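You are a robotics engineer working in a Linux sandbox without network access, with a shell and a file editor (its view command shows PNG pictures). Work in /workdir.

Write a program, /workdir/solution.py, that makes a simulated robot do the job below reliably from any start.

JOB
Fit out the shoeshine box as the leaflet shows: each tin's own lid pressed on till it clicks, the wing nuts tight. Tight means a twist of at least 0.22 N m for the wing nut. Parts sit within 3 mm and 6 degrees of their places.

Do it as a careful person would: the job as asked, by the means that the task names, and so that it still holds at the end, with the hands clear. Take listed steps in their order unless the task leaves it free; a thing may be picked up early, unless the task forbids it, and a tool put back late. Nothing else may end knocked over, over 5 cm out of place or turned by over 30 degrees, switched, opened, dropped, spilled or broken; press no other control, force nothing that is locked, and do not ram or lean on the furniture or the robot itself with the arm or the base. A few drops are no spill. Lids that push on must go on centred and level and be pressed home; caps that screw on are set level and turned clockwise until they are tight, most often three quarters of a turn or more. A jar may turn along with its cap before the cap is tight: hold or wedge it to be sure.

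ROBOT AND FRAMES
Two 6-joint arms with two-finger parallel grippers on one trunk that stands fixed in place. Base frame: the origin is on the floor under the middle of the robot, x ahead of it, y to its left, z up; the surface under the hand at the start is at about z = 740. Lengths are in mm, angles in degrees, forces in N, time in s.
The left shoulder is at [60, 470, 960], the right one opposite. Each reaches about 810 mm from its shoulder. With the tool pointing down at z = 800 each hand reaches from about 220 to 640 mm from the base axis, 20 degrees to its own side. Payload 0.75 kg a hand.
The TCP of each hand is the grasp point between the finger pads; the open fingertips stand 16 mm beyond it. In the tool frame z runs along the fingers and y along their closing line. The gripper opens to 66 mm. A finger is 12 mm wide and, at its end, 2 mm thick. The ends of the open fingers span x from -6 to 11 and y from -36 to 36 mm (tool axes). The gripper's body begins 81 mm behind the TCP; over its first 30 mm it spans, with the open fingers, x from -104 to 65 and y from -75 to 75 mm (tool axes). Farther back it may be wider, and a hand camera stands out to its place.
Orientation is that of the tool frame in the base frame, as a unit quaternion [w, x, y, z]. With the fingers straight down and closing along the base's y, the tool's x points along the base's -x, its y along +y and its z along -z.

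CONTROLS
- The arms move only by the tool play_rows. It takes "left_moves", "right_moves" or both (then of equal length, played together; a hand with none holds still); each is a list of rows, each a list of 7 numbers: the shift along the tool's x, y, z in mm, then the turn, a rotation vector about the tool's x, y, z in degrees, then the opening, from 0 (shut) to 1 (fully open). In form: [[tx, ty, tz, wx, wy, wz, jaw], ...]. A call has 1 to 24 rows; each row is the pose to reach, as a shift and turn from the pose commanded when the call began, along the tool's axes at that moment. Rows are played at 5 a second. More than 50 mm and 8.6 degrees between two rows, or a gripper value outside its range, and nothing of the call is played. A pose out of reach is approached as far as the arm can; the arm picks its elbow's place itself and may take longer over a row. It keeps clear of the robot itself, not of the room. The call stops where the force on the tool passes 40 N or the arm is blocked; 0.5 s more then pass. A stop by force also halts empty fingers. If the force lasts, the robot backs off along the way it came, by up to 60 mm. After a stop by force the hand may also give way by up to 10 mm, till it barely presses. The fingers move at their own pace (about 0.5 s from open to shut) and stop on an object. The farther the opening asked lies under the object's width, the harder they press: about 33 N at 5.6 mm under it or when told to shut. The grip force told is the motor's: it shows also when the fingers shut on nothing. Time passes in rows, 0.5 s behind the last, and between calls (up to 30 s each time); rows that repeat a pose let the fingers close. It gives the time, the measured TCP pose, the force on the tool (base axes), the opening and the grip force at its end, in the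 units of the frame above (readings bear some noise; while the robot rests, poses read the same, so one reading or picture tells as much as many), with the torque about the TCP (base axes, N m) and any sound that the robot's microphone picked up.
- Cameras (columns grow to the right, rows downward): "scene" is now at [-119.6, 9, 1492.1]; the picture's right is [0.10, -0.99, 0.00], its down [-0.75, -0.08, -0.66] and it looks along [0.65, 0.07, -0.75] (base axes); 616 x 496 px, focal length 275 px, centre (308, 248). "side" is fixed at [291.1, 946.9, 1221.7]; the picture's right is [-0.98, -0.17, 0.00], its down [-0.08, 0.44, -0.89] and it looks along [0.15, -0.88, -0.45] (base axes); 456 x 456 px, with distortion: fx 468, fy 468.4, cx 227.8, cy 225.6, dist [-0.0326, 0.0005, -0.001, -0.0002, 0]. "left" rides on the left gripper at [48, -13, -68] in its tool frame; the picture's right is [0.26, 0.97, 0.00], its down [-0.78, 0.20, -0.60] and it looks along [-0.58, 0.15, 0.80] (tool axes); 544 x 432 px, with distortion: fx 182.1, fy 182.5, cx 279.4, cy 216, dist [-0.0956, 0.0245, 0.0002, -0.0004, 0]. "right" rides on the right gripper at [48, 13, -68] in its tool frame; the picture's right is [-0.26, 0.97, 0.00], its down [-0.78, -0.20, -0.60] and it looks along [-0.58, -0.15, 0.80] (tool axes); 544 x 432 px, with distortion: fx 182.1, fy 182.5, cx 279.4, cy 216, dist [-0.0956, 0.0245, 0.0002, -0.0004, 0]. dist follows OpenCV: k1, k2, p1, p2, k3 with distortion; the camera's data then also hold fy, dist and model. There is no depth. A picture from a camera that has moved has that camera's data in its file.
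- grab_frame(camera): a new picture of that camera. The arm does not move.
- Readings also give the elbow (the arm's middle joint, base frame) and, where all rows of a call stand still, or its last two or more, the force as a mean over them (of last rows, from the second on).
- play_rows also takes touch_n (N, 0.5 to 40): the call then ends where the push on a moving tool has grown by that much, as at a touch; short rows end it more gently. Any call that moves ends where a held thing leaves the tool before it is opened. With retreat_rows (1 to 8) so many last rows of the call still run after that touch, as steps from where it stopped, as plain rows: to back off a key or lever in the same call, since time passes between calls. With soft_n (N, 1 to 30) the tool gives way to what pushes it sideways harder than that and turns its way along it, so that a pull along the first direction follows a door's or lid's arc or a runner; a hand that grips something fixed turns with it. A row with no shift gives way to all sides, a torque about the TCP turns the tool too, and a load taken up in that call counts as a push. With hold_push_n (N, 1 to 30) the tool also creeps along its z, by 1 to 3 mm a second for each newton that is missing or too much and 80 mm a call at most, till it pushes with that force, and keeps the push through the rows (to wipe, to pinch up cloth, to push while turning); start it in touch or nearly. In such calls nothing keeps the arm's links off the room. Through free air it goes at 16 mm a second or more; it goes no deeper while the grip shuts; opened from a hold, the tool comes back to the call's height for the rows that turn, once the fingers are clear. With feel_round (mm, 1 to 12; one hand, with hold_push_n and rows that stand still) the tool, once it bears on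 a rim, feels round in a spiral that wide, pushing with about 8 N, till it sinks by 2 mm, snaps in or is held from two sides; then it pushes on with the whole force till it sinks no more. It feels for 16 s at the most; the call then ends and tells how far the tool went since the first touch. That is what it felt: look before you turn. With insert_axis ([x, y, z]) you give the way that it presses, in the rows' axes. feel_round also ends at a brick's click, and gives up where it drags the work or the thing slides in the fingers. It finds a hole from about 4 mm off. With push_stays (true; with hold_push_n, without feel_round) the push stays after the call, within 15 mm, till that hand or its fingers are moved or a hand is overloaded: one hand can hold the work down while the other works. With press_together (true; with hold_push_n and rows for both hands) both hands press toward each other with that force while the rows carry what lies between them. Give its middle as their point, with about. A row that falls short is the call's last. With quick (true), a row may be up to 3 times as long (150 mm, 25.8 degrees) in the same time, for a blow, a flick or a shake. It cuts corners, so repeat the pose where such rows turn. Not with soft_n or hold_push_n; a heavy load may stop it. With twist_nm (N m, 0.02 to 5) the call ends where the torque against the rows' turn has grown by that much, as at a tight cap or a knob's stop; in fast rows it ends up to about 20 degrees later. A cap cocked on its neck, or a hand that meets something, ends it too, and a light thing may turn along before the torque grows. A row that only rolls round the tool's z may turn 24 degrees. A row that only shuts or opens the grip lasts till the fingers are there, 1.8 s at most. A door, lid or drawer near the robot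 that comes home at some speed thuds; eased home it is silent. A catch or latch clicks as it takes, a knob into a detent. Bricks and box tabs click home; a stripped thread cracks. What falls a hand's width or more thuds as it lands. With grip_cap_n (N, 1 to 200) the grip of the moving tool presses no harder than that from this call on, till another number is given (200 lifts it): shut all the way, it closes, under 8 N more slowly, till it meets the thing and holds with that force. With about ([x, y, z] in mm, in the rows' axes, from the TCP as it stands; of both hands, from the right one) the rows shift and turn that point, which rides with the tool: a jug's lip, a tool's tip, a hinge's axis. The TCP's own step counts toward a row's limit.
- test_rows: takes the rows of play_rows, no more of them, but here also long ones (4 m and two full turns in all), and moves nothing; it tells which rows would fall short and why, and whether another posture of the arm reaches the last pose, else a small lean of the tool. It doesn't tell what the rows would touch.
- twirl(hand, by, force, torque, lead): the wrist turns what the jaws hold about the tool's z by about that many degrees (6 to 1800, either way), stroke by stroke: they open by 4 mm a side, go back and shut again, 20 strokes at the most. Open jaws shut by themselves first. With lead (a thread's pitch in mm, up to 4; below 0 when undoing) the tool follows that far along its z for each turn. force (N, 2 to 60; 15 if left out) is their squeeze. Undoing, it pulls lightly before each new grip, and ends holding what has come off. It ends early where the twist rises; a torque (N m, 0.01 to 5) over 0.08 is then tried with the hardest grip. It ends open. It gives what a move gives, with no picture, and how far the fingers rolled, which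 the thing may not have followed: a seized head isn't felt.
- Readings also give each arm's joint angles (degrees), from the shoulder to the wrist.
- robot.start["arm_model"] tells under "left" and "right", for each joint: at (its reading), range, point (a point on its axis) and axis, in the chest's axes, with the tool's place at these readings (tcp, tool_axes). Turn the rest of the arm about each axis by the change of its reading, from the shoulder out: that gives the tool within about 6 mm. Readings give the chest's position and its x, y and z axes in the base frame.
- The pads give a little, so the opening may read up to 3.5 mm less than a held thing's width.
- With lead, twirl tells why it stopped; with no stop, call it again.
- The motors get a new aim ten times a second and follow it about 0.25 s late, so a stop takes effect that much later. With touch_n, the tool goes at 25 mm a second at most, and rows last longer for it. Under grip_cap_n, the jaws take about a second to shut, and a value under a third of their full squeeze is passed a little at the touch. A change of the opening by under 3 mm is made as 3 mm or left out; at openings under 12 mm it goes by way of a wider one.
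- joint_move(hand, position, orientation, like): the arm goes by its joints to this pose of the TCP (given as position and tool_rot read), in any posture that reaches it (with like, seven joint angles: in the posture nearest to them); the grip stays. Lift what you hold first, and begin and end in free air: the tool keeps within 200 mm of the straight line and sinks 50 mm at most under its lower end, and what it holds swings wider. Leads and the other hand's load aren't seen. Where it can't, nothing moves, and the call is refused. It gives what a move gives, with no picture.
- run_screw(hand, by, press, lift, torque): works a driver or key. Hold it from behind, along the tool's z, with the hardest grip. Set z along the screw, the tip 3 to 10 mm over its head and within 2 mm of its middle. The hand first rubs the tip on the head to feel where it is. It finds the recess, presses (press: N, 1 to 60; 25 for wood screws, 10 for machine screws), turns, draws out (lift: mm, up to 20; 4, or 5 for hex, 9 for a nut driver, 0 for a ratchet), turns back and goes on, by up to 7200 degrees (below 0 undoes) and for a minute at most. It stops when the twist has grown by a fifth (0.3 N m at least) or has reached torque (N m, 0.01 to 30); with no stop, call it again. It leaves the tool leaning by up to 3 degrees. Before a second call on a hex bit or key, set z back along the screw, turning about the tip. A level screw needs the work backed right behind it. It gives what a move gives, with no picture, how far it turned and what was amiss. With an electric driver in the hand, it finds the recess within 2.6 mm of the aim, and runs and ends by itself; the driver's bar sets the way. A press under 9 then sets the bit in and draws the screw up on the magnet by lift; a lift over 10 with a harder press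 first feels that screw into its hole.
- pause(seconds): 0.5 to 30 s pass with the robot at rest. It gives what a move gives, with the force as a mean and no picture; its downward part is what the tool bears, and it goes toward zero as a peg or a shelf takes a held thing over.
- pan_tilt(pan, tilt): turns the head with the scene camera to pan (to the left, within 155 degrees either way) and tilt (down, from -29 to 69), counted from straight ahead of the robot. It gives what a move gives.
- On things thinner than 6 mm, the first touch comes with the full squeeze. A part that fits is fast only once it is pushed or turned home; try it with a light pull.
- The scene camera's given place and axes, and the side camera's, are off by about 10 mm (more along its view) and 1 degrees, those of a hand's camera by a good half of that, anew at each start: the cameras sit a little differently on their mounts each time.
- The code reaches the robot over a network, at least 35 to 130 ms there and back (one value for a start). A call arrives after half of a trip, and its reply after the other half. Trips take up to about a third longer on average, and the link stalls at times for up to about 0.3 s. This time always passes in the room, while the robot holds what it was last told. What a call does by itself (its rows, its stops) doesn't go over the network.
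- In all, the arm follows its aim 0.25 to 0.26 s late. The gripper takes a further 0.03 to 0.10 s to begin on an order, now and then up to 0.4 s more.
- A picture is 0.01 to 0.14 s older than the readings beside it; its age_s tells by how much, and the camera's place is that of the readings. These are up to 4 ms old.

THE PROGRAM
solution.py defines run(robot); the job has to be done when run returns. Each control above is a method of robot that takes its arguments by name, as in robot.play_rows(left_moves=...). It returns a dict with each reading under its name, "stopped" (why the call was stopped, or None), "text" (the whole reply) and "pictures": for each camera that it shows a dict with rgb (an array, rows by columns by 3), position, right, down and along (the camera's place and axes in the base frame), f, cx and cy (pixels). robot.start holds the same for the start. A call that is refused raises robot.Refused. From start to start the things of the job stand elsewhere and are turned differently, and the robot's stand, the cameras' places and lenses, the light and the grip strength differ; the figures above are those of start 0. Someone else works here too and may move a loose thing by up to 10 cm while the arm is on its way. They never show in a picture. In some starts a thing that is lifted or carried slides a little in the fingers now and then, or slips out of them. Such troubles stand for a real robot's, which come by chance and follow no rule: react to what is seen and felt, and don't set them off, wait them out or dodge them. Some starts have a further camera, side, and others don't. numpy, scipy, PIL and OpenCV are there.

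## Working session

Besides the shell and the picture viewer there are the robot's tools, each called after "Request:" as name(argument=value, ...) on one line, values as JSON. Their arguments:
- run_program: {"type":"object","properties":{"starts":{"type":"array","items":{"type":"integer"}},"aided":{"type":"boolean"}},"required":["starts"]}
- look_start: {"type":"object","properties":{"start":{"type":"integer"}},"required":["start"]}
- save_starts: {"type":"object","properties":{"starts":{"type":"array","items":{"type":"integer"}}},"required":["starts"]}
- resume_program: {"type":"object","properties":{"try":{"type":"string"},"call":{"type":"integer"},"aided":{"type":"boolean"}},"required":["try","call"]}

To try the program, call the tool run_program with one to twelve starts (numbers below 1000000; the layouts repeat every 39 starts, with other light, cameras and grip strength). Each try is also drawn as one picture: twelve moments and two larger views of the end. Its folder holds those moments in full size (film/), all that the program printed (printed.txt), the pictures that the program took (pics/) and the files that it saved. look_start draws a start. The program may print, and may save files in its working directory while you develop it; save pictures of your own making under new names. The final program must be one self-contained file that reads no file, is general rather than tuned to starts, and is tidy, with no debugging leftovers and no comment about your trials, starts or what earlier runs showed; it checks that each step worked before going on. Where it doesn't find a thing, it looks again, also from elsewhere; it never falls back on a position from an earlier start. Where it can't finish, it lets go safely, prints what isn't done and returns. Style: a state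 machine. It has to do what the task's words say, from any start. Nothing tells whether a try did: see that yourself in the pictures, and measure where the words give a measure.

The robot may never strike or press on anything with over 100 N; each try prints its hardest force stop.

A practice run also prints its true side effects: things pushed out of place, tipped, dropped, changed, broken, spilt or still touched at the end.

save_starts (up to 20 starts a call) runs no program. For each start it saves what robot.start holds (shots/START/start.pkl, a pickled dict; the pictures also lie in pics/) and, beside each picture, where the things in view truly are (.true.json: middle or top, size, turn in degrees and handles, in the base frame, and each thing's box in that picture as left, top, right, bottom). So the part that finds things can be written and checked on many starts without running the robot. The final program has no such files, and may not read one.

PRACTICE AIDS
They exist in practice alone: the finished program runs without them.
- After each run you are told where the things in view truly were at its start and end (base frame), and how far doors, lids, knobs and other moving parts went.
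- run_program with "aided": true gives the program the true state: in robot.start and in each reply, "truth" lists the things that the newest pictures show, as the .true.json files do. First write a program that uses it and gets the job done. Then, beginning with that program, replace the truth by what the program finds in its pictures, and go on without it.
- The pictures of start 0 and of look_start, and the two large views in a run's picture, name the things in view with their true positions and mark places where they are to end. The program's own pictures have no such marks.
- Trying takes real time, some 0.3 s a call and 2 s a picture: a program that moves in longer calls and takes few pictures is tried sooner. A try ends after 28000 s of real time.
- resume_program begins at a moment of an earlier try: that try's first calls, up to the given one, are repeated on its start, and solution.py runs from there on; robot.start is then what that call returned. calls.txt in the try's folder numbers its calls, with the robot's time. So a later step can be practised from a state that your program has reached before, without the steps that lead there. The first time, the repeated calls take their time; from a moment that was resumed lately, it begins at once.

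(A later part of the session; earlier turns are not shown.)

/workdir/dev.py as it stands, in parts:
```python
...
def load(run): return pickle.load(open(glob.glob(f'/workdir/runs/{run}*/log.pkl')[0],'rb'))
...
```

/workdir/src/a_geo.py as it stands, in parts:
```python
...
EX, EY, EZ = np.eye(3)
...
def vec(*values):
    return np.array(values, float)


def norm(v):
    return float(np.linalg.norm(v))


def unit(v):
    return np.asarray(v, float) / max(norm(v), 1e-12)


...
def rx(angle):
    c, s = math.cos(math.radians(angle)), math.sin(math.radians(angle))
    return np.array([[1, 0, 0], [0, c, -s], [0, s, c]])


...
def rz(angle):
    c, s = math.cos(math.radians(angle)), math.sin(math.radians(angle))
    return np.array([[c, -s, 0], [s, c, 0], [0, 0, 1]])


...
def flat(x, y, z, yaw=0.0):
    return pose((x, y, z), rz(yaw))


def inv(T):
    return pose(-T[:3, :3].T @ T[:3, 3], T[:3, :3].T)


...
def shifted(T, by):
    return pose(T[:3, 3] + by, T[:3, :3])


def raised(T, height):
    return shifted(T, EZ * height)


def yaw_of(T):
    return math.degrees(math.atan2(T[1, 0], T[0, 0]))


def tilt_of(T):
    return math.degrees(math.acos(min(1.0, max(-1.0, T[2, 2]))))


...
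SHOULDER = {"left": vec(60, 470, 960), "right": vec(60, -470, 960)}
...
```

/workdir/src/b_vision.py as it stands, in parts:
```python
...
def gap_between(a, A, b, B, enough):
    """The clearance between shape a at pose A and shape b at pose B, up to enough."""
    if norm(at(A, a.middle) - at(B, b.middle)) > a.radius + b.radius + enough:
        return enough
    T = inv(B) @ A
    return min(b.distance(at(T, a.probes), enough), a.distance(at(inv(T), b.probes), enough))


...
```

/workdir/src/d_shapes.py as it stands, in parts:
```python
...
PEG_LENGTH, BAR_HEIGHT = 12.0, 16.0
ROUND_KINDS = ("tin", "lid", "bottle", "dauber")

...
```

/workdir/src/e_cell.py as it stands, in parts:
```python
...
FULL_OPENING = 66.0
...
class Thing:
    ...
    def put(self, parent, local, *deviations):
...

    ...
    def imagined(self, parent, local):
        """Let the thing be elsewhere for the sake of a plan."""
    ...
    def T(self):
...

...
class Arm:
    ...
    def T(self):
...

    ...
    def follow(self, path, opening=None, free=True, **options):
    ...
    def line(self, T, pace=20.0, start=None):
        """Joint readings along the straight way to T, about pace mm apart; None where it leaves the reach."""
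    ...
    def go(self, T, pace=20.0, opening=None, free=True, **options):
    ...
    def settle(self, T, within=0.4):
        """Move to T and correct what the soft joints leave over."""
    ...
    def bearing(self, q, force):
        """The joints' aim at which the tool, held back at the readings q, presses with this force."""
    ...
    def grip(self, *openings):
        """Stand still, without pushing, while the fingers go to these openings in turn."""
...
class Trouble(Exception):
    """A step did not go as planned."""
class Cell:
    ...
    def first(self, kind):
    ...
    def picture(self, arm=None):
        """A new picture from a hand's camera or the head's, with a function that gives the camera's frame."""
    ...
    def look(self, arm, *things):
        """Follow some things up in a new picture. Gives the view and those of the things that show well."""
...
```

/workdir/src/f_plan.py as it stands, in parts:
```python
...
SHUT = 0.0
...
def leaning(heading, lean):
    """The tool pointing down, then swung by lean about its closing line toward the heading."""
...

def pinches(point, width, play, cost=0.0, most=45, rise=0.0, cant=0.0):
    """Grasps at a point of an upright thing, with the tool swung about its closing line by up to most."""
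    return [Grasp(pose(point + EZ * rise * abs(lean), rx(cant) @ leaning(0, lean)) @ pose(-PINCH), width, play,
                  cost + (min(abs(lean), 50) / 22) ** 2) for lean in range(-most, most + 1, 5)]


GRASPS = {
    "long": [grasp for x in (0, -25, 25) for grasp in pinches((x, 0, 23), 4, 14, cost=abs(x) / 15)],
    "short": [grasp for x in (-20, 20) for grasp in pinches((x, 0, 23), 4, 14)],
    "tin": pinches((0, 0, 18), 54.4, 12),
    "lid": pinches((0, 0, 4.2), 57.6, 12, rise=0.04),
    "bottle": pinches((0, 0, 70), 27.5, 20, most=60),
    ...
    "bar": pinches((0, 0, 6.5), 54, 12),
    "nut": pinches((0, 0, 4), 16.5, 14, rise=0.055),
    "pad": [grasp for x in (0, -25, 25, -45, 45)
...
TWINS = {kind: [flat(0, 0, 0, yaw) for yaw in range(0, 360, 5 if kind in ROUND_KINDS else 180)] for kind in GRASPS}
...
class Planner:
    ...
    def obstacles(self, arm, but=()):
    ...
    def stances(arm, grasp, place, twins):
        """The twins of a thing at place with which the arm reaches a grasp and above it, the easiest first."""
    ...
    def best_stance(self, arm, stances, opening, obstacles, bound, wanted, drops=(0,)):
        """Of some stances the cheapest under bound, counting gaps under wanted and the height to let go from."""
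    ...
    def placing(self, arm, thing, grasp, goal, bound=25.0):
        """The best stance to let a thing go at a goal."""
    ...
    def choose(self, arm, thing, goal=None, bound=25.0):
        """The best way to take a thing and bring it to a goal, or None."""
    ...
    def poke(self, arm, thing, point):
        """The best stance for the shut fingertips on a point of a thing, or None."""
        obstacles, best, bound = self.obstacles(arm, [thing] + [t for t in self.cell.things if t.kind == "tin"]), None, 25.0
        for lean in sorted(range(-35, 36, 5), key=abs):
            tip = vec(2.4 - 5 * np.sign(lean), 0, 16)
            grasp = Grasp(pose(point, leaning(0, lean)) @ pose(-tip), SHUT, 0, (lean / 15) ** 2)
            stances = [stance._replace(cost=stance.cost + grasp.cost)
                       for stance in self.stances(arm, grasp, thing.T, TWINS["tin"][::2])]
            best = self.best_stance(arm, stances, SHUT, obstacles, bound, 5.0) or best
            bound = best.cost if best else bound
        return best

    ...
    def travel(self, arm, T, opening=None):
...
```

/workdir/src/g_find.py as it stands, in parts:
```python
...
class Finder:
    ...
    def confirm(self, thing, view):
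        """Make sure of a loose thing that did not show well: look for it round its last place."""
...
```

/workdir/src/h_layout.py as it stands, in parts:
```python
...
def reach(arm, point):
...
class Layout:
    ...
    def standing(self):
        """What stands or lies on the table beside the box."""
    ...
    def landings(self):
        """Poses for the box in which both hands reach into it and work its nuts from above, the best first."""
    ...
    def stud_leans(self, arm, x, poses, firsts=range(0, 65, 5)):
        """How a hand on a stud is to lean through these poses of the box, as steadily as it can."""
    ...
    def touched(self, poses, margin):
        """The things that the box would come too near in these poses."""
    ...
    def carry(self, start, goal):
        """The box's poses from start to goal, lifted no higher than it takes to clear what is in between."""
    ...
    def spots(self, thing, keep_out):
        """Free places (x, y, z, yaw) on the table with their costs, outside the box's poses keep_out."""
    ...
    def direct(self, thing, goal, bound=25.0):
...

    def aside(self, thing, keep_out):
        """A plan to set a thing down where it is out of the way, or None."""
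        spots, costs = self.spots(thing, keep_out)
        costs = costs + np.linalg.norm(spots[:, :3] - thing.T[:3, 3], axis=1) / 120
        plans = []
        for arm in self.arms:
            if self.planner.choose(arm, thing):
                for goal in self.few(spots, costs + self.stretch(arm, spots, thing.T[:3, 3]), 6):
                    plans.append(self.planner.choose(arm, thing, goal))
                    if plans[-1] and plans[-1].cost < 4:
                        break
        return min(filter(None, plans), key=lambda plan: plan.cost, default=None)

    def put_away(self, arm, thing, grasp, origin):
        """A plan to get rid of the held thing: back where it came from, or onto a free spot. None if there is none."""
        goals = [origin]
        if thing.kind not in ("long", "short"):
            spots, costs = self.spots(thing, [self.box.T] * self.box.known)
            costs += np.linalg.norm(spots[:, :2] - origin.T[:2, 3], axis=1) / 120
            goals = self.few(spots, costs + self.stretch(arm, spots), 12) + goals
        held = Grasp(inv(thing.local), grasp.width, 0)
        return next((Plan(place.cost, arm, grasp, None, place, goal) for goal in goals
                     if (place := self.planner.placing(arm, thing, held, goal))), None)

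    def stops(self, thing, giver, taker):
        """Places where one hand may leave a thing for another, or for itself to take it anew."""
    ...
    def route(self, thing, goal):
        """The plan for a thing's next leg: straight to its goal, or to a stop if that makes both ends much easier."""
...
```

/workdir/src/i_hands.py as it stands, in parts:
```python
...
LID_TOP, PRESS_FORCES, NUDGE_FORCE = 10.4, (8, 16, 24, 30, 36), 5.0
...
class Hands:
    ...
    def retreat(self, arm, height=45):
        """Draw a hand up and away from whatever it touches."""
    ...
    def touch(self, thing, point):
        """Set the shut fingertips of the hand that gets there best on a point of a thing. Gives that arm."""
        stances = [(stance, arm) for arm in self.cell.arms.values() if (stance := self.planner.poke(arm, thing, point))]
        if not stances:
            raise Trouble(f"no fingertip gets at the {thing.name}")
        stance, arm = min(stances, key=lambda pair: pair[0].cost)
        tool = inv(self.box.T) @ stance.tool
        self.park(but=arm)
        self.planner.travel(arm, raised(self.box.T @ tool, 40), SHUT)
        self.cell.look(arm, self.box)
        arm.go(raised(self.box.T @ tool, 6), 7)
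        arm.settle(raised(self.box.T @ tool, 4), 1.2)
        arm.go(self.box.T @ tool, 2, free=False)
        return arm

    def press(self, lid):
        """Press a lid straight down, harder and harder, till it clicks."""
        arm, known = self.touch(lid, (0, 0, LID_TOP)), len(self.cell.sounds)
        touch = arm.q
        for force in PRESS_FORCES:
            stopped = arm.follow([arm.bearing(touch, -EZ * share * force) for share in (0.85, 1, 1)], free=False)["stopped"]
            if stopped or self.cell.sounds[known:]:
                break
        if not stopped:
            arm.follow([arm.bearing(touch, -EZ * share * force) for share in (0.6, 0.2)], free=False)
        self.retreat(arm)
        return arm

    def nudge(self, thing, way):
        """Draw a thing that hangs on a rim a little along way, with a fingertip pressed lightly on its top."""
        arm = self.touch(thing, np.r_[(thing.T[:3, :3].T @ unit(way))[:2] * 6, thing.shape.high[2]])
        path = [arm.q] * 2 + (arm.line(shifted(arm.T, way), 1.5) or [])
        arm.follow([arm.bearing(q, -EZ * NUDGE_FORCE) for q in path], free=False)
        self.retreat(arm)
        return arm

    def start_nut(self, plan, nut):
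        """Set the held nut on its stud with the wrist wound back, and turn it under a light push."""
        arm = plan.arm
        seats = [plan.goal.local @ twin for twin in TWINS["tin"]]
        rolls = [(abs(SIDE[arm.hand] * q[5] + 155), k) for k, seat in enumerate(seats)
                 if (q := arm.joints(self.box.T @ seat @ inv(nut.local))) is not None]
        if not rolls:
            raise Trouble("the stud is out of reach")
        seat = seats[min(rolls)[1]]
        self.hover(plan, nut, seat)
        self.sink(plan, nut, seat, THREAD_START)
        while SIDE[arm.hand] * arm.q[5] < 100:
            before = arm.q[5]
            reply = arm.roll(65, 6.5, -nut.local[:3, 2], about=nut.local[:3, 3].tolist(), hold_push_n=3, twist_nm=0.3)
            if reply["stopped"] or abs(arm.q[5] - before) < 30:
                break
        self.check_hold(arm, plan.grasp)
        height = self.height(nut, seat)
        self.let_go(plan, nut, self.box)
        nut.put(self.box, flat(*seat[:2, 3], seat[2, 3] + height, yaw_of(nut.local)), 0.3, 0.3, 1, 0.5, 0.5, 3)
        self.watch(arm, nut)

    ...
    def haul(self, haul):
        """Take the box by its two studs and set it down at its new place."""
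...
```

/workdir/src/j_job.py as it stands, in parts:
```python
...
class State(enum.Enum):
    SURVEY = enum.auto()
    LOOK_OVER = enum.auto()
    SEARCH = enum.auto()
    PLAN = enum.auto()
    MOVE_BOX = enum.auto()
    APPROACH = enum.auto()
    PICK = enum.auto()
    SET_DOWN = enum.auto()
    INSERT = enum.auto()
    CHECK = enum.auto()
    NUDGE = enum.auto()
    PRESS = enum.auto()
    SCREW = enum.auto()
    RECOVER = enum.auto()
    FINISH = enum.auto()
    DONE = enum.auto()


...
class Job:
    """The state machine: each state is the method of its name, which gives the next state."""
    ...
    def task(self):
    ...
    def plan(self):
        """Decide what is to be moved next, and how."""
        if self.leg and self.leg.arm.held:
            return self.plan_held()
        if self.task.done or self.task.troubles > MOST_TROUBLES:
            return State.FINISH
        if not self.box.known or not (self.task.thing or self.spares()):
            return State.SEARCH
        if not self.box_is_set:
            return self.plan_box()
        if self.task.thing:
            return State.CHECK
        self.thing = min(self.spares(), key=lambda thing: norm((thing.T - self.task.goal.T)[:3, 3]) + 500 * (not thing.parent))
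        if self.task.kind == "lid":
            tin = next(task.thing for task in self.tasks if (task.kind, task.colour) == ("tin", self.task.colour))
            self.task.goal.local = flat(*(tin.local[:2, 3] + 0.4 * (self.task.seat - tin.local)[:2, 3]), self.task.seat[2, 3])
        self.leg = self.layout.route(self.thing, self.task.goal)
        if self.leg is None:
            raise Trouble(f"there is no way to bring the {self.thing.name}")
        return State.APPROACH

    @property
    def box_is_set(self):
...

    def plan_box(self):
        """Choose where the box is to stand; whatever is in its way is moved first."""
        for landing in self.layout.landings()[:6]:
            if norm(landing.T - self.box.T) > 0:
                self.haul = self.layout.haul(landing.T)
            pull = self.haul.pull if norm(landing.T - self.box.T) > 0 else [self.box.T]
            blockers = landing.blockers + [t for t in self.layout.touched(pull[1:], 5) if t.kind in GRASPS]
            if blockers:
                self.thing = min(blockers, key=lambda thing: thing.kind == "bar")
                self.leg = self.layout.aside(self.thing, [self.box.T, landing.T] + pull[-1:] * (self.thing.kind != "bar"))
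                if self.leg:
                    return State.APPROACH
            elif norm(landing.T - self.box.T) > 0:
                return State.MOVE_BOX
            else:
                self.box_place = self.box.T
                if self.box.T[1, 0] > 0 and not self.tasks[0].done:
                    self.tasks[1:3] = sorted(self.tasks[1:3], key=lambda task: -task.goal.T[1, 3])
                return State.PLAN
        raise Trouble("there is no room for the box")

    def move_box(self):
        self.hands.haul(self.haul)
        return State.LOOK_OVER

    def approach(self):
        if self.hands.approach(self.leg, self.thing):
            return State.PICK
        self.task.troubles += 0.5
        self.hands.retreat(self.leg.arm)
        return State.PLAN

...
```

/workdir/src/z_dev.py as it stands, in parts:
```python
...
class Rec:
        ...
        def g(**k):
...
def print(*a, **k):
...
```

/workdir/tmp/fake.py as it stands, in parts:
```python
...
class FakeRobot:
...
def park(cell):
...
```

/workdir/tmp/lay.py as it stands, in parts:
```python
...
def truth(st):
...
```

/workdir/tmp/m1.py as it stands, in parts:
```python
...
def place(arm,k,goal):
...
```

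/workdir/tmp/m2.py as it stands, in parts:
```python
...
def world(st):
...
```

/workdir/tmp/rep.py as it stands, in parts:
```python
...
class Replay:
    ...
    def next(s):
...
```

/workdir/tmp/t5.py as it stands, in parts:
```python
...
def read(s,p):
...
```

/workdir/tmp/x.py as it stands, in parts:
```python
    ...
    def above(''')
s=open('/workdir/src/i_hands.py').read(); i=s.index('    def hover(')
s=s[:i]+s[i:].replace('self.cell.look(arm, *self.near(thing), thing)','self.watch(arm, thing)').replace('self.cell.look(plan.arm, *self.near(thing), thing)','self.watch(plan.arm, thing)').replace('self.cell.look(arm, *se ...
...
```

```bash
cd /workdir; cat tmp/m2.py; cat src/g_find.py
```

```text
from fake import *
W={**pickle.load(open('tmp/worlds0.pkl','rb')),**pickle.load(open('tmp/worlds1.pkl','rb'))}
def world(st):
    cell=Cell(FakeRobot(0)); park(cell); w=list(W[st]); kinds=[k for k,_,_ in w]
    if 'rack' not in kinds:
        L=[T for k,c,T in w if k=='long'][0]; S=np.mean([T[:3,3] for k,c,T in w if k in('long','short')],0); w.append(('rack',None,flat(*S[:2],740,yaw_of(L))))
    rest=[T for k,c,T in w if k=='rest']; pz=[t for t in truth(st) if 'pad' in t['name']][0]
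    if pz['tilt']==0: w=[(k,c,flat(*T[:2,3],pz['foot_top_z'][0],yaw_of(T)) if k=='pad' else T) for k,c,T in w]
    for k,c,T in w: cell.add(k+(c or '')[:3],k,c).put(None,T,np.zeros(6))
    P=Planner(cell); return cell,P,Layout(cell,P)
bare=lambda spots,r: np.zeros(len(spots))
DR=DROPS
COL=('black','brown','neutral')
STEPS=[('long',None,flat(0,0,12)),('short',None,flat(-47,0,12,90)),('short',None,flat(47,0,12,90))]+[('tin',c,flat(x,-39,5)) for c,x in zip(COL,(-95,0,95))]+[('lid',c,flat(x,-39,19)) for c,x in zip(COL,(-95,0,95))]+\
 [('bottle','blue',flat(-95,39,5)),('dauber',None,flat(-21,39,5)),('dauber',None,flat(21,39,5)),('bottle','red',flat(95,39,5)),('bar',None,flat(0,0,GABLE_Z)),('nut',None,flat(-148,0,137.7)),('nut',None,flat(148,0,137.7)),('pad',None,flat(0,0,GABLE_Z+4))]
def sim(st):
    t0=time.time(); cell,P,L=world(st); box=L.box; ls=L.landings()
    if not ls: print(st,'NO LANDING'); return
    l=ls[0]; out='%d (%.0f,%.0f,%.0f) c%.0f '%(st,*l.T[:2,3],yaw_of(l.T),l.cost)
    pull=[box.T] if l.T is box.T else L.haul(l.T).pull; blk=list(dict.fromkeys(l.blockers+L.touched(pull[1:],5)))
    for t in sorted(blk,key=lambda t:t.kind=='bar'):
        p=None if t.kind in FIXED_KINDS+('long','short') else L.aside(t,[box.T,l.T]+pull[-1:]*(t.kind!='bar'))
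        out+='[%s %s]'%(t.name,'%s%.0f'%(p.arm.hand[0],p.cost) if p else 'FAIL')
        if p: t.local=p.goal.T@p.place.twin
        if p and t.kind=='bar': out+='%s%.0f'%(t.T[:2,3],yaw_of(t.T))
    if l.T is not box.T:
        h=L.haul(l.T); c=L.carry(h.pull[-1],l.T); out+=' haul %d/%d z%.0f '%(len(h.pull),len(c),max(T[2,3] for T in c)-740)
        for (a,x),ps in ((h.near,h.pull+c),(h.far,h.pull[-1:]+c)):
            try: le=L.stud_leans(a,x,ps); out+='%.0f(%d>%d) '%(max(map(strain,L.stud_path(a,x,ps,le))),le[0],le[-1])
            except Trouble: out+='FAIL '
        box.local=l.T
    steps=list(STEPS)
    if box.T[1,0]>0: steps[1:3]=steps[2:0:-1]
    for k,c,slot in steps:
        ts=[t for t in cell.things if t.kind==k and t.colour==c and not t.seated]
        if not ts: continue
        g=Goal(box,slot,DR.get(k,(0,)),pinches((0,0,4),16.5,14,most=0) if k=='nut' else None); t=min(ts,key=lambda t:norm((t.T-g.T)[:3,3])); out+=k[:2]
        for n in range(3):
            p=L.route(t,g)
            if not p: out+='-FAIL'; break
            out+='%s%.0f'%(p.arm.hand[0].upper(),p.cost)+('d%d'%p.place.drop if p.place.drop>8 else '')
            t.put(p.goal.parent,p.goal.local@p.place.twin,np.zeros(6))
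            if p.goal is g: break
        t.put(box,slot,np.zeros(6)); t.seated=True; out+=' '
    print(out,'%.0fs'%(time.time()-t0),flush=True)
if __name__=='__main__':
    for st in eval(sys.argv[1]): sim(st)


# ---------------------------------------------------------------- keeping track of the things

SURVEY = (((310, 420, 1000), -5, 5, 0), ((470, 370, 1000), -10, 30, 0),
          ((420, 170, 1000), -40, 25, 35), ((330, 90, 960), -55, 12, -15))
LANDMARKS = ("box", "bar", "leaflet")
RACK_SLOTS = [flat(0, y, 6) for y in (42, 0, -42)]
LEAST_VOTE = {"leaflet": 0.0, "long": 0.0, "short": 0.0, "bottle": 0.1, "tin": 0.08, "lid": 0.08}
LEAST_SCORE = {"nut": 0.42, "lid": 0.48}


def vantages(arm, variety=0.0):
    """Poses from which a hand sees its half of the table."""
    s = -SIDE[arm.hand]
    return [pose(vec(x, s * y, z) + variety * RANDOM.uniform(-40, 40, 3) * vec(1, 1.5, 0.5),
                 leaning(s * heading + variety * RANDOM.uniform(-20, 20), lean) @ rz(-s * roll))
            for (x, y, z), heading, lean, roll in SURVEY]


class Finder:
    """Looks for things by their colours, and makes sure of them by their edges."""

    def __init__(self, cell):
        self.cell, self.table = cell, cell.add("table", "table")

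    def room_for(self, thing, near=None):
        """A test of where a thing may stand: on the table, in no other thing, and close to near if given."""
        others = [t for t in self.cell.things if t.known and t not in (thing, self.table) and not t.parent
                  and {t.kind, thing.kind} != {"pad", "rest"}]
        margin = 0.4 * skin_of(thing.kind, thing.colour).width

        def allowed(spots):
            on = at(inv(self.table.T if self.table.known else flat(580, 0, TABLE_Z)), spots)
            free = (abs(on[:, 1]) < TABLE_HALF[1] - 15) & (on[:, 0] > 5 - TABLE_HALF[0]) & (on[:, 0] < 190)
            for other in others:
                on = at(inv(other.T), spots)[:, :2]
                if other.kind in ROUND_KINDS:
                    free &= np.linalg.norm(on, axis=1) > other.shape.high[0] + margin
                else:
                    free &= ((on < other.shape.low[:2] - margin) | (on > other.shape.high[:2] + margin)).any(1)
            return free if near is None else free & (np.linalg.norm(spots[:, :2] - near[:2], axis=1) < 170)
        return allowed

    def edge_score(self, thing, T, views, deviations):
        """How well a thing at about T would lie on the edges in some views. Nothing is taken in."""
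        thing.put(None, T, *deviations)
        fits = [fit for fit in (self.cell.measure(view, thing, take=False) for view in views) if fit]
        thing.local = None
        amounts = [min(fit.amount, 80) for fit in fits]
        return (sum(fit.score * amount for fit, amount in zip(fits, amounts)) + 0.55 * 20) / (sum(amounts) + 20)

    def candidates(self, thing, sights, near):
        """Poses where a thing may be, with their votes."""
        skin, rack = skin_of(thing.kind, thing.colour), self.cell.first("rack")
        if thing.kind in ("long", "short"):
            dividers = [t for t in self.cell.things if t.kind in ("long", "short") and t.known]
            slots = [rack.T @ slot for slot in RACK_SLOTS if rack.known]
            slots = [T for T in slots if all(norm((T - t.T)[:3, 3]) > 20 for t in dividers)]
            return [(poll(sights, skin, np.r_[T[:3, 3], yaw_of(T)][None])[0], T) for T in slots]
        found = seek(sights, skin, self.room_for(thing, near), [TABLE_Z + 5 * (thing.kind == "pad")])
        return [(vote, T @ flat(0, 0, 0, yaw)) for vote, T in found for yaw in (0, 180)[:1 + (thing.kind == "box")]]

    def find(self, things, sights, near=None):
        """Look for things that may be taken for one another, and share the places out among them."""
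        views, places, rated = [sight.view for sight in sights], [], {}
        for looks, thing in {(t.kind, t.colour): t for t in things}.items():
            doubt = self.doubt(thing, len(views) == 1 and thing.kind in LANDMARKS)
            for vote, T in self.candidates(thing, sights, near):
                score = self.edge_score(thing, T, views, doubt)
                if vote > LEAST_VOTE.get(thing.kind, 0.15) and score > LEAST_SCORE.get(thing.kind, 0.52):
                    places += [T] * all(norm((T - place)[:2, 3]) > 30 for place in places)
                    key = looks, int(np.argmin([norm((T - place)[:2, 3]) for place in places]))
                    rated[key] = max(rated.get(key, (0,)), (vote + 2 * score, T, doubt), key=lambda entry: entry[0])
        table = [[rated.get(((t.kind, t.colour), k), (0,)) for k in range(len(places))] for t in things]
        merits = np.array([[max(0, entry[0] - 1.0) for entry in row] for row in table])
        pairs = [pair for pair in zip(*linear_sum_assignment(merits, maximize=True)) if merits[pair]]
        for row, column in pairs:
            thing, (_, T, doubt) = things[row], table[row][column]
            thing.put(None, T, *doubt)
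            for view in sorted(views, key=lambda view: norm((view.frame().T - T)[:3, 3])):
                self.cell.measure(view, thing)
            for sight in sights:
                sight.cover(thing.shape, inv(sight.eye) @ thing.T, 2.5)

    @staticmethod
    def doubt(thing, wide=False):
        """How far a thing may be from where its colours put it."""
        if thing.kind == "pad":
            return 6, 6, 5, 14, 5, 4
        shift, yaw = (20, 3) if wide else (3, 15) if thing.kind == "nut" else (3, 2)
        return shift, shift, FLAT, FLAT, FLAT, FLAT if thing.kind in ROUND_KINDS else yaw

    def sights(self, views):
        sights = [Sight(view, self.cell.screens(view)) for view in views]
        return [sight for sight in sights if sight.usable]

    def find_all(self, things, views, near=None):
        """Look for those things that are not known, in this order; tins and lids are told apart together."""
        sights = self.sights(views) if not all(thing.known for thing in things) else []
        for thing in things if sights else []:
            kinds = ("tin", "lid") if thing.kind in ("tin", "lid") else (thing.kind,)
            for _ in range(2):
                if not thing.known:
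                    self.find([t for t in things if t.kind in kinds and not t.known], sights, near)

    def find_landmarks(self, view):
        """Find the large things and the table, and with them the head camera's place, till they all agree."""
        landmarks = [self.cell.first(kind) for kind in LANDMARKS]
        for least in (0.9, 0.9, 0.87, 0.84, 0.8, 0.7, 0):
            self.cell.head.forget()
            for thing in landmarks + [self.table]:
                thing.local = None
            self.find_all(landmarks[:2], [view])
            doubt = (14, 35, FLAT, FLAT, FLAT, 1)
            places = [flat(x, 0, TABLE_Z) for x in range(550, 720, 20)]
            self.table.put(None, max(places, key=lambda T: self.edge_score(self.table, T, [view], doubt)), *doubt)
            self.cell.measure(view, self.table)
            self.find_all(landmarks, [view])
            fits = [(t.known and self.cell.measure(view, t, take=False), t.kind) for t in landmarks + [self.table]]
            if min(fit.score / USUAL_SCORE.get(kind, 0.75) if fit else 0 for fit, kind in fits) >= least:
                return

    def calibrate(self, view):
        """Learn an arm's errors and its camera's place from the fingers and the large things in its picture."""
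        self.cell.measure_fingers(view)
        things = [t for t in map(self.cell.first, ("box", "bar", "table", "leaflet")) if t.known]
        for _ in range(2):
            things = [t for t in things if (fit := self.cell.measure(view, t)) and not fit.good]

    def confirm(self, thing, view):
        """Make sure of a loose thing that did not show well: look for it round its last place."""
        last, thing.local = thing.T, None
        self.find_all([thing], [view], last[:3, 3])
        return thing.known

    def refresh(self):
        """Look over the table from the head, and find anew whatever is no longer where it was."""
        view, box = self.cell.picture(), self.cell.first("box")
        loose = [t for t in self.cell.things if t.known and not t.parent and t.kind in GRASPS]
        sight = Sight(view, self.cell.screens(view, loose))
        fit = self.cell.measure(view, box, False, box.doubts) if box.known else None
        if fit and fit.good and norm(unstep(inv(box.T) @ view.frame().T @ fit.T) * vec(1, 1, 0, 0, 0, 3)) > 5:
            self.cell.measure(view, box, doubts=box.doubts[1:])
        elif not (fit and fit.good):
            box.local = None
        for thing in loose:
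            place = np.r_[thing.T[:3, 3], yaw_of(thing.T)][None]
            vote, share = sight.agreement(skin_of(thing.kind, thing.colour), place, 80)
            if share[0] > 0.4 and vote[0] < 0:
                fit = self.cell.measure(view, thing, take=False)
                if fit and not fit.good:
                    thing.local = None
        self.find_all([t for t in self.cell.things if t.local is None], [view])
```

```bash
cd /workdir && cat > tmp/m3.py <<'E'
from tmp.m2 import *
def why(st):
    cell,P,L=world(st); box=L.box; ls=L.landings()
    print(st,'box',box.T[:2,3],'%.0f'%yaw_of(box.T),'bar',L.bar.T[:2,3],'%.0f'%yaw_of(L.bar.T),'n',len(ls))
    for l in ls[:2]+[l for l in ls if L.bar not in l.blockers][:2]: print('   ',l.T[:2,3],'%.0f c%.1f'%(yaw_of(l.T),l.cost),[t.name for t in l.blockers])
    for a in L.arms:
        p=P.choose(a,L.bar); print('   pick',a.hand,p and '%.1f'%p.cost)
    l=ls[0]; spots,costs=L.spots(L.bar,[box.T,l.T]); print('   spots',len(spots),spots[np.argsort(costs)[:4]])
for st in (14,30,37): why(st)
E
./py tmp/m3.py; (./py tmp/m2.py "[4,10,33]" &  ./py tmp/m2.py "[14,30,37]"; wait)
```

```text
14 box [573.  -3.] -6 bar [359.  -3.] -91 n 665
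    [420.  10.] -85 c13.2 ['tinneu', 'bar']
    [420.  30.] -80 c13.2 ['tinneu', 'bar', 'lidbro']
    [510. -10.] -90 c24.9 ['tinneu']
    [510. -10.] -85 c25.1 ['tinneu', 'bottlered']
   pick left None
   pick right None
   spots 113 [[710. 510. 740. 150.]
 [710. 540. 740. 160.]
 [710. 495. 740. 140.]
 [710. 495. 740. 150.]]
30 box [499. -33.] -89 bar [341. -49.] -95 n 888
    [440. -30.] -85 c9.6 ['bar']
    [420. -10.] -90 c9.6 ['bar', 'lidbro']
    [500. -30.] -85 c11.1 []
    [499. -33.] -89 c11.2 []
   pick left 0.4
   pick right 0.0
   spots 689 [[ 710.  465.  740.  150.]
 [ 710. -540.  740.   30.]
 [ 710. -540.  740.   40.]
 [ 710. -525.  740.   20.]]
37 box [538.  30.] -176 bar [323.  71.] -89 n 281
    [420.  60.] -75 c28.0 ['bottlered', 'bar', 'lidneu']
    [420.  60.] -80 c28.9 ['bottlered', 'bar', 'lidneu']
    [480.  70.] -100 c29.8 ['tinbla', 'bottlered', 'lidneu']
    [470.  70.] -95 c29.9 ['tinbla', 'bottlered', 'lidneu']
   pick left None
   pick right None
   spots 731 [[710. 555. 740. 150.]
 [710. 540. 740. 150.]
 [710. 540. 740. 140.]
 [710. 525. 740. 140.]]
14 (420,10,-85) c13 [tinneu l0][bar FAIL] haul 14/39 z32 0(25>25) 7(55>40) loR1 shR4 shR0 tiL6 tiL0 tiL9d10 liL1 liL0 liL5d10 boL1 daR6 daR1 boL3 ba-FAIL nuR7L3 nuR1 paR1  16s
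4 (420,40,-80) c16 [nut r0][tinneu l0][bar l4][665. 420.]-120 haul 13/39 z32 2(40>30) 5(55>40) loR2 shR5 shR0 tiL6 tiL0 tiL8d10 liL1 li-FAIL liL2 boL1 daR3 daR5 boL2 baL2 nuR6L3 nuR1 paR3  21s
10 (420,60,-80) c23 [bar r2][ 695. -450.]-140 haul 21/43 z32 0(25>20) 5(55>40) lo-FAIL shR9 shR1 tiL10d12 tiL0 tiL7 liL1 liL0 liL1 boL0 daR5 daR2 boL2 baR3 nuR5L3 nuR1 paR5  16s
30 (440,-30,-85) c10 [bar FAIL] haul 1/17 z32 0(10>10) 0(0>0) loR0 shR2 shR0 tiL6 tiL4 tiL0R6 liL1 liL1 liL0R1 boL0 daR1 daR0 boL6 ba-FAIL nuR0L1 nuR1 paR2  35s
33 (420,30,-80) c13 [nut r0][lidbro l0][bar l0][530. 450.]90 haul 1/22 z10 0(35>30) 0(20>20) loR2 shR3 shR0 tiL6 tiL0 tiL8d10 liL4 liL0 liL3 boL0 daR2 daR1 boL3 baL0 nuR5L3 nuR2 pa-FAIL  16s
37 (420,60,-75) c28 [bottlered l0][lidneu l0][bar FAIL] haul 8/44 z32 0(20>20) 5(50>35) loR4 shR4 shR0 tiL6 tiL0 tiL7d10 liL2 liL0 liL1 boL0 daR6 daR2 boL2 ba-FAIL nuR0L1 nuR3 paR5  14s
```

```bash
cd /workdir && cat > tmp/e1.py <<'E'
from tmp.ed import *
cut('src/j_job.py','    def plan_box(self):','    def move_box','''    def plan_box(self):
        """Choose where the box is to stand; whatever is in its way is moved first."""
        stuck = collections.Counter()
        for landing in self.layout.landings():
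            if any(stuck[thing] > 1 for thing in landing.blockers) or stuck.total() > 12:
                continue
            stays = np.array_equal(landing.T, self.box.T)
            self.haul = None if stays else self.layout.haul(landing.T)
            pull = [self.box.T] if stays else self.haul.pull
            blockers = landing.blockers + [t for t in self.layout.touched(pull[1:], 5) if t.kind in GRASPS]
            if blockers:
                self.thing = min(blockers, key=lambda thing: thing.kind == "bar")
                self.leg = self.layout.aside(self.thing, [self.box.T, landing.T] + pull[-1:] * (self.thing.kind != "bar"))
                if self.leg:
                    return State.APPROACH
                stuck[self.thing] += 1
            elif not stays:
                return State.MOVE_BOX
            else:
                self.box_place = self.box.T
                if self.box.T[1, 0] > 0 and not self.tasks[0].done:
                    self.tasks[1:3] = sorted(self.tasks[1:3], key=lambda task: -task.goal.T[1, 3])
                return State.PLAN
        raise Trouble("there is no room for the box")

''')
E
./py tmp/e1.py; cat > tmp/m4.py <<'E'
from fake import *
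W={**pickle.load(open('tmp/worlds0.pkl','rb')),**pickle.load(open('tmp/worlds1.pkl','rb'))}
def make(st):
    job=Job(FakeRobot(0)); park(job.cell); w=list(W[st]); kinds=[k for k,_,_ in w]
    if 'rack' not in kinds:
        L=[T for k,c,T in w if k=='long'][0]; S=np.mean([T[:3,3] for k,c,T in w if k in('long','short')],0); w.append(('rack',None,flat(*S[:2],740,yaw_of(L))))
    pz=[t for t in truth(st) if 'pad' in t['name']][0]
    if pz['tilt']==0: w=[(k,c,flat(*T[:2,3],pz['foot_top_z'][0],yaw_of(T)) if k=='pad' else T) for k,c,T in w]
    for k,c,T in w:
        t=next((t for t in job.cell.things if (t.kind,t.colour)==(k,c) and not t.known),None)
        if t: t.put(None,T,np.zeros(6))
    return job
def sim(st,stop=None):
    t0=time.time(); job=make(st); out='%d '%st
    for n in range(70):
        try: s=job.plan()
        except Trouble as e:
            out+='FAIL(%s) '%e
            if stop: return job
            if not job.box_is_set: break
            s=State.CHECK; job.task.thing=job.thing; job.thing.put(job.box,job.task.seat,np.zeros(6)); job.thing.seated=True
        if s is State.FINISH: break
        if s is State.SEARCH: out+='missing-%s '%job.task.kind; job.task.done=True
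        if s is State.MOVE_BOX:
            h=job.haul; L=job.layout; c=L.carry(h.pull[-1],h.goal); out+='BOX(%.0f,%.0f,%.0f)%s'%(*h.goal[:2,3],yaw_of(h.goal),'p'*(len(h.pull)>1))
            for (a,x),ps in ((h.near,h.pull+c),(h.far,h.pull[-1:]+c)):
                try: L.stud_leans(a,x,ps)
                except Trouble: out+='FAIL '
            job.box.local=h.goal; out+=' '
        if s is State.APPROACH:
            p,t=job.leg,job.thing; out+=('' if job.box_is_set else '~')+t.kind[:2]+'%s%.0f'%(p.arm.hand[0].upper(),p.cost)+('d%d'%p.place.drop if p.place.drop>8 else '')
            t.put(p.goal.parent,p.goal.local@p.place.twin,np.zeros(6))
            if p.goal is job.task.goal: t.seated=True; job.task.thing=t; s=State.CHECK; out+=' '
            else: out+='>'
        if s is State.CHECK: job.task.done=True
    print(out,'%.0fs'%(time.time()-t0),flush=True)
if __name__=='__main__':
    for st in eval(sys.argv[1]): sim(st)
E
(./py tmp/m4.py "[4,10,33]" &  ./py tmp/m4.py "[14,30,37]"; wait)
```

```text
14 ~tiL0>~liL0>BOX(510,-10,-90)p ~baL0>BOX(420,30,-80) loR2 shR5 shR0 tiL6 tiL0 tiL8d10 liL1 liL0 liL3 boL1 daR7 daR1 boL3 baL0 FAIL(there is no way to bring the wing nut) nuR1 paR2  19s
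4 ~tiL0>~nuR0>~baL4>BOX(420,40,-80)p loR2 shR5 shR0 tiL6 tiL0 tiL8d10 liL1 FAIL(there is no way to bring the brown lid) liL2 boL1 daR3 daR5 boL2 baL2 nuR6>nuL3 nuR1 paR3  23s
10 ~baR2>BOX(420,60,-80)p FAIL(there is no way to bring the long divider) shR9 shR1 tiL10d12 tiL0 tiL7 liL1 liL0 liL1 boL0 daR5 daR2 boL2 baR3 nuR5>nuL3 nuR1 paR5  17s
30 ~liL0>BOX(500,-20,-85) loR5 shR9 shR0 tiL6 tiL8 tiL0>tiR6 liL2 liL2 liL0>liR1 boL1 daR3 daR2 boL0>boR1 baL4 nuR0>nuL2 nuR1 paR5  37s
33 ~liL0>~nuR0>~baL0>BOX(420,30,-80) loR2 shR3 shR0 tiL6 tiL0 tiL8d10 liL4 liL0 liL3 boL0 daR2 daR1 boL3 baL0 nuR5>nuL3 nuR2 FAIL(there is no way to bring the foot pad)  19s
37 ~boL0>~liL0>~tiL0>BOX(480,70,-100)p loR5 shR6>shL0 shR6 tiL6 tiL0 tiL7 liL2 liL0 liL1 boL0 daR7 daR4 boL3 baL1 nuR0>nuL1 nuR3 paR5  18s
```

```bash
cd /workdir && cat > tmp/m5.py <<'E'
from tmp.m4 import *
def why(st):
    job=sim(st,True); P,L,t,g=job.planner,job.layout,job.thing,job.task.goal
    print(st,t.name,t.T[:3,3],'%.0f'%yaw_of(t.T),'box',job.box.T[:2,3],yaw_of(job.box.T))
    print('  near',[(o.name,o.T[:2,3],'%.0f'%gap_between(t.shape,t.T,o.shape,o.T,70)) for o in job.cell.things if o.known and o is not t and gap_between(t.shape,t.T,o.shape,o.T,70)<70 and o.kind!='table'])
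    for a in L.arms:
        p=P.choose(a,t,None,99); reachable=sum(bool(P.stances(a,gr,t.T,TWINS[t.kind])) for gr in GRASPS[t.kind])
        pl=[(180-round(tilt_of(gr.tool)),'%.0f'%s.cost) for gr in g.grasps or GRASPS[t.kind] if (s:=P.placing(a,t,gr,g,60))]
        print('  ',a.hand,'reach %.0f'%reach(a,t.T[:3,3]),'pick',p and ('%.1f'%p.cost,180-round(tilt_of(p.grasp.tool))),'reachable',reachable,'place',pl[:12])
for st in eval(sys.argv[1]): why(st)
E
(./py tmp/m5.py "[4,10]" > tmp/o1 &  ./py tmp/m5.py "[14,33]" > tmp/o2; wait); cat tmp/o1 tmp/o2
```

```text
4 brown lid [720. 217. 740.] -152 box [420.  40.] -80.0
  near [('leaflet', array([811.72,  28.24]), '32'), ('footrest bar', array([665., 420.]), '57'), ('red-capped bottle', array([603., 225.]), '41')]
   left reach 707 pick None reachable 5 place [(45, '7'), (40, '6'), (35, '4'), (30, '3'), (25, '2'), (20, '1'), (15, '0'), (10, '0'), (5, '0'), (0, '0'), (5, '0'), (10, '0')]
   right reach 953 pick None reachable 0 place [(45, '7'), (40, '6'), (35, '4'), (30, '3'), (25, '2'), (20, '1'), (15, '1'), (10, '1'), (5, '4'), (5, '4'), (10, '0'), (15, '0')]
10 long divider [ 523. -145.  746.] 7 box [420.  60.] -80.0
  near [('box', array([420.,  60.]), '57'), ('rack', array([ 524.88, -184.73]), '-2'), ('short divider', array([ 528., -186.]), '37'), ('dauber', array([ 719., -193.]), '57'), ('wing nut', array([ 379.69, -203.57]), '22')]
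   left reach 770 pick None reachable 0 place [(15, '1'), (10, '0'), (5, '1'), (0, '0'), (5, '0'), (10, '0'), (15, '0'), (20, '0'), (25, '0'), (30, '0'), (35, '1'), (30, '3')]
   right reach 566 pick ('0.1', 5) reachable 57 place [(25, '3'), (30, '1'), (35, '0'), (30, '7'), (15, '7'), (20, '2'), (25, '1'), (30, '5'), (35, '2'), (40, '0')]
14 wing nut [ 293.87 -121.14  740.  ] 6 box [420.  30.] -80.0
  near [('box', array([420.,  30.]), '44'), ('neutral tin', array([398.09, -70.33]), '57'), ('neutral lid', array([398.09, -70.33]), '33')]
   left reach 636 pick None reachable 0 place [(0, '1')]
   right reach 420 pick ('0.1', 5) reachable 19 place []
33 foot pad [ 722.76 -363.21  740.  ] -68 box [420.  30.] -80.0
  near [('leaflet', array([752.72, -20.66]), '55'), ("pad's rest", array([ 492.23, -401.36]), '44')]
   left reach 1065 pick None reachable 0 place [(35, '2'), (30, '0'), (25, '0'), (20, '0'), (15, '1'), (10, '1'), (5, '2'), (0, '7'), (5, '2'), (10, '0'), (15, '0'), (20, '0')]
   right reach 671 pick None reachable 0 place [(35, '1'), (30, '1'), (25, '1'), (20, '4'), (20, '5'), (25, '2'), (30, '1'), (35, '0'), (40, '0'), (45, '0'), (35, '0'), (30, '0')]
```

```bash
cd /workdir && cat > tmp/e1.py <<'E'
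from tmp.ed import *
sub('src/h_layout.py','''    def aside(self, thing, keep_out):
        """A plan to set a thing down where it is out of the way, or None."""
        spots, costs = self.spots(thing, keep_out)
        costs = costs + np.linalg.norm(spots[:, :3] - thing.T[:3, 3], axis=1) / 120
''','''    def aside(self, thing, keep_out, shunned=None):
        """A plan to set a thing down where it is out of the box's way, and well away from shunned; or None."""
        spots, costs = self.spots(thing, keep_out)
        costs = costs + np.linalg.norm(spots[:, :3] - thing.T[:3, 3], axis=1) / 120
        if shunned:
            costs += np.maximum(220 - np.linalg.norm(spots[:, :3] - shunned.T[:3, 3], axis=1), 0) / 25
''')
sub('src/h_layout.py','''    def put_away(self''','''    def make_way(self, thing, goal):
        """For a thing that no hand gets to its goal: the neighbour, or else the thing, to move first, with its plan."""
        others = [t for t in self.standing() if t is not thing and t.kind in GRASPS and t.kind not in DIVIDERS]
        for other in sorted(others, key=lambda t: gap_between(t.shape, t.T, thing.shape, thing.T, 300))[:4]:
            with other.imagined(None, None):
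                helps = self.route(thing, goal)
            if helps and (plan := self.aside(other, [self.box.T], thing)):
                return other, plan
        return thing, None if thing.kind in DIVIDERS else self.aside(thing, [self.box.T], thing)

    def put_away(self''')
sub('src/d_shapes.py','''ROUND_KINDS = (''','''DIVIDERS = ("long", "short")
ROUND_KINDS = (''')
import re,glob
for f in glob.glob('/workdir/src/[e-y]_*.py'):
    s=open(f).read(); open(f,'w').write(s.replace('in ("long", "short")','in DIVIDERS'))
sub('src/j_job.py','''        if self.leg is None:
            raise Trouble(f"there is no way''','''        if self.leg is None:
            self.task.troubles += 0.5
            self.thing, self.leg = self.layout.make_way(self.thing, self.task.goal)
        if self.leg is None:
            raise Trouble(f"there is no way''')
sub('src/j_job.py','''            stays = np.array_equal''','''            if not self.tasks[0].done and not self.admits_divider(landing):
                continue
            stays = np.array_equal''')
sub('src/j_job.py','''    def move_box(self):''','''    def admits_divider(self, landing):
        """Whether a hand could take the long divider from the rack and put it in, were the box at a landing."""
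        with contextlib.ExitStack() as stack:
            stack.enter_context(self.box.imagined(None, landing.T))
            for thing in landing.blockers:
                stack.enter_context(thing.imagined(None, None))
            return self.layout.direct(self.cell.first("long"), self.tasks[0].goal, 12.0) is not None

    def move_box(self):''')
sub('src/j_job.py','''        for landing in self.layout.landings():''','''        for landing in self.layout.landings()[:400]:''')
E
./py tmp/e1.py; (./py tmp/m4.py "[4,10,1,2]" &  ./py tmp/m4.py "[14,7,18,38]"; wait)
```

```text
14 ~tiL0>~liL0>BOX(510,-10,-90)p ~baL0>BOX(420,30,-80) loR2 shR5 shR0 tiL6 tiL0 tiL8d10 liL1 liL0 liL3 boL1 daR7 daR1 boL3 baL0 nuR0>nuR10>nuL3 nuR2 paR2  24s
4 ~tiL0>~nuR0>~baL4>BOX(420,40,-80)p loR2 shR5 shR0 tiL6 tiL0 tiL8d10 liL1 boL0>liL9d14 liL2 boL1 daR3 daR5 boL2 baL2 nuR6>nuL3 nuR1 paR3  29s
7 ~boL0>~liL0>~baL1>BOX(420,50,-80)p loR4 shR6 shR0 tiL6 tiL1 tiL7d10 liL1 liL0 liL1 boL0 daR3 daR2 boL2 baL0 nuR0>nuL1 nuR1 paR3  17s
10 ~baR2>BOX(420,50,-85)p loR8 shR10 shR0 tiL10d12 tiL0 tiL7 liL1 liL0 liL1 boL0 daR5 daR1 boL2 baR2 nuR6>nuL3 nuR1 paR4  18s
18 ~boL0>~tiL0>~baL1>BOX(420,10,-85)p loR1 shR3 shR0 tiL6 tiL0 tiL9d10 liL1 liL0 liL6d10 boL0 daR2 daR2 boL3 baL1 nuL3 nuR1 missing-pad  17s
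1 ~tiL0>~baL2>BOX(420,30,-80)p loR2 shR4 shR0 tiL8d10 tiL0 tiL8d10 liL1 liL0 liL3 boL0 daR2 daR1 boL3 baL0 FAIL(there is no way to bring the wing nut) nuR2 paR3  15s
38 ~boL0>~tiL0>BOX(450,30,-80)p loR6 shR4 shR0 tiL6 tiL0 tiL11d10 liL1 liL0 liL5d10 boL0 daR3 daR2 boL4 baL1 FAIL(there is no way to bring the wing nut) nuR3 paR6  17s
2 ~tiL0>~baL0>BOX(420,40,-80)p loR2 shR4 shR0 tiL6 tiL0 tiL8d10 liL1 liL0 liL2 boL1 daR3 daR1 boL2 baL0 nuR9>nuL3 nuR1 paR4  15s
```

```bash
cd /workdir && cat >> tmp/m5.py <<'E'
E
cat > tmp/m6.py <<'E'
from tmp.m4 import *
def why(st):
    job=sim(st,True); P,L,t,g=job.planner,job.layout,job.thing,job.task.goal
    l,r=L.arms if L.arms[0].hand=='left' else L.arms[::-1]
    print(st,[(n.T[:3,3],'%.0f'%yaw_of(n.T)) for n in job.cell.things if n.kind=='nut'],t.T[:2,3],'box',job.box.T[:2,3],yaw_of(job.box.T))
    print('  picks',[(180-round(tilt_of(gr.tool)),'%.0f'%s.cost) for gr in GRASPS['nut'] if (s:=P.best_stance(r,P.stances(r,gr,t.T,TWINS['nut']),gr.wide,P.obstacles(r,[t]),60,4))])
    for stop in L.stops(t,r,l):
        f=P.choose(r,t,stop,60); s=None
        if f:
            with t.imagined(None,stop.T@f.place.twin): s=P.choose(l,t,g,60)
        print('  stop',stop.T[:3,3],f and '%.1f yaw %.0f'%(f.cost,yaw_of(f.place.twin)),s and '%.1f'%s.cost)
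for st in eval(sys.argv[1]): why(st)
E
(./py tmp/m6.py "[1]" > tmp/o1 &  ./py tmp/m6.py "[38]" > tmp/o2; wait); cat tmp/o1 tmp/o2 | cut -c1-250
```

```text
1 [(array([ 312.18, -428.16,  740.  ]), '17'), (array([ 632.1, -359.1,  740. ]), '-25')] [ 632.1 -359.1] box [420.  30.] -80.0
  picks []
  stop [423.47  10.3  877.7 ] None None
  stop [432.16 -38.94 877.7 ] None None
  stop [305. -90. 740.] None None
  stop [ 305. -135.  740.] None None
  stop [407.84  98.94 877.7 ] None None
38 [(array([ 298.59, -358.29,  740.  ]), '10'), (array([ 650.19, -230.32,  740.  ]), '88')] [ 650.19 -230.32] box [450.  30.] -80.0
  picks []
  stop [275. -15. 740.] None None
  stop [260.  30. 740.] None None
  stop [260. -60. 740.] None None
  stop [260.  75. 740.] None None
  stop [305. -45. 740.] None None
```

```bash
cd /workdir && cat > tmp/e1.py <<'E'
from tmp.ed import *
sub('src/f_plan.py','''most=45, rise=0.0, cant=0.0):''','''most=45, rise=0.0, cant=0.0, yaw=0.0):''')
sub('src/f_plan.py','''rx(cant) @ leaning(0, lean))''','''rx(cant) @ leaning(yaw, lean))''')
sub('src/f_plan.py','''    "nut": pinches((0, 0, 4), 16.5, 14, rise=0.055),''','''    "nut": [grasp for yaw in (0, -15, 15, -30, 30) for grasp in pinches((0, 0, 4), 16.5, 14, (yaw / 15) ** 2, rise=0.055, yaw=yaw)],''')
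sub('src/f_plan.py','''range(-35, 36, 5), key=abs''','''range(-55, 56, 5), key=abs''')
sub('src/h_layout.py','''    def put_away(self''','''    def way_in(self, thing):
        """The shift by which a thing that lies too far out is best drawn toward the nearer shoulder."""
        arm = min(self.arms, key=lambda arm: reach(arm, thing.T[:3, 3]))
        inward = unit((SHOULDER[arm.hand] - thing.T[:3, 3]) * vec(1, 1, 0))
        others = [t for t in self.standing() + [self.box] if t is not thing and t.known]

        def gain(way):
            gap = min(gap_between(thing.shape, shifted(thing.T, way * share), t.shape, t.T, 25) for t in others for share in (0.5, 1))
            return way @ inward + 4 * gap
        return max((rz(swing) @ inward * length for swing in range(-60, 61, 20) for length in (40, 60, 80)), key=gain)

    def put_away(self''')
cut('src/i_hands.py','''        tool = inv(self.box.T) @ stance.tool''','''    def press(self''','''        ground = thing.parent or thing
        tool = inv(ground.T) @ stance.tool
        self.park(but=arm)
        self.planner.travel(arm, raised(ground.T @ tool, 40), SHUT)
        self.cell.look(arm, ground)
        arm.go(raised(ground.T @ tool, 6), 7)
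        arm.settle(raised(ground.T @ tool, 4), 1.2)
        arm.go(ground.T @ tool, 2, free=False)
        return arm

''')
cut('src/i_hands.py','''    def nudge(self''','''    def start_nut''','''    def nudge(self, thing, way):
        """Draw a thing along way, with a fingertip pressed lightly on its top. Gives the arm that did it."""
        lead = (thing.T[:3, :3].T @ unit(way))[:2] * 6 * (thing.kind in ROUND_KINDS)
        arm = self.touch(thing, np.r_[lead, thing.shape.high[2]])
        path = [arm.q] * 2 + (arm.line(shifted(arm.T, way), max(1.5, norm(way) / 20)) or [])
        arm.follow([arm.bearing(q, -EZ * NUDGE_FORCE) for q in path], free=False)
        self.retreat(arm)
        return arm

''')
sub('src/j_job.py','''        if self.leg is None:
            raise Trouble(f"there is no way''','''        if self.leg is None and self.thing.kind in ("bar", "pad") and not self.thing.parent:
            return State.DRAW_IN
        if self.leg is None:
            raise Trouble(f"there is no way''')
sub('src/j_job.py','''    APPROACH = enum.auto()''','''    DRAW_IN = enum.auto()
    APPROACH = enum.auto()''')
sub('src/j_job.py','''    def approach(self):''','''    def draw_in(self):
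        """Slide a part that lies too far out for a grasp toward the robot, and find it again."""
        arm = self.hands.nudge(self.thing, self.layout.way_in(self.thing))
        arm.grip(FULL_OPENING)
        self.finder.confirm(self.thing, self.cell.picture(arm))
        return State.LOOK_OVER

    def approach(self):''')
sub('tmp/m4.py','''        if s is State.MOVE_BOX:''','''        if s is State.DRAW_IN:
            w=job.layout.way_in(job.thing); st_=[job.planner.poke(a,job.thing,(0,0,job.thing.shape.high[2])) for a in job.layout.arms]
            out+='DRAW%s%s '%(w[:2],[s and round(s.cost) for s in st_]); job.thing.local=shifted(job.thing.T,w)
        if s is State.MOVE_BOX:''')
E
./py tmp/e1.py; (./py tmp/m4.py "[1,33]" &  ./py tmp/m4.py "[38,14]"; wait)
```

```text
1 ~tiL0>~baL2>BOX(420,30,-80)p loR2 shR4 shR0 tiL8d10 tiL0 tiL8d10 liL1 liL0 liL3 boL0 daR2 daR1 boL3 baL0 FAIL(there is no way to bring the wing nut) nuR2 paR3  15s
38 ~boL0>~tiL0>BOX(450,30,-80)p loR6 shR4 shR0 tiL6 tiL0 tiL11d10 liL1 liL0 liL5d10 boL0 daR3 daR2 boL4 baL1 nuR4>nuL1 nuR3 paR6  17s
33 ~liL0>~nuR0>~baL0>BOX(420,30,-80) loR2 shR3 shR0 tiL6 tiL0 tiL8d10 liL4 liL0 liL3 boL0 daR2 daR1 boL3 baL0 nuR5>nuL3 nuR2 DRAW[-50.51  62.04][None, 4] paR18  22s
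14 ~tiL0>~liL0>BOX(510,-10,-90)p ~baL0>BOX(420,30,-80) loR2 shR5 shR0 tiL6 tiL0 tiL8d10 liL1 liL0 liL3 boL1 daR7 daR1 boL3 baL0 nuL7>nuL1 nuR1 paR2  21s
```

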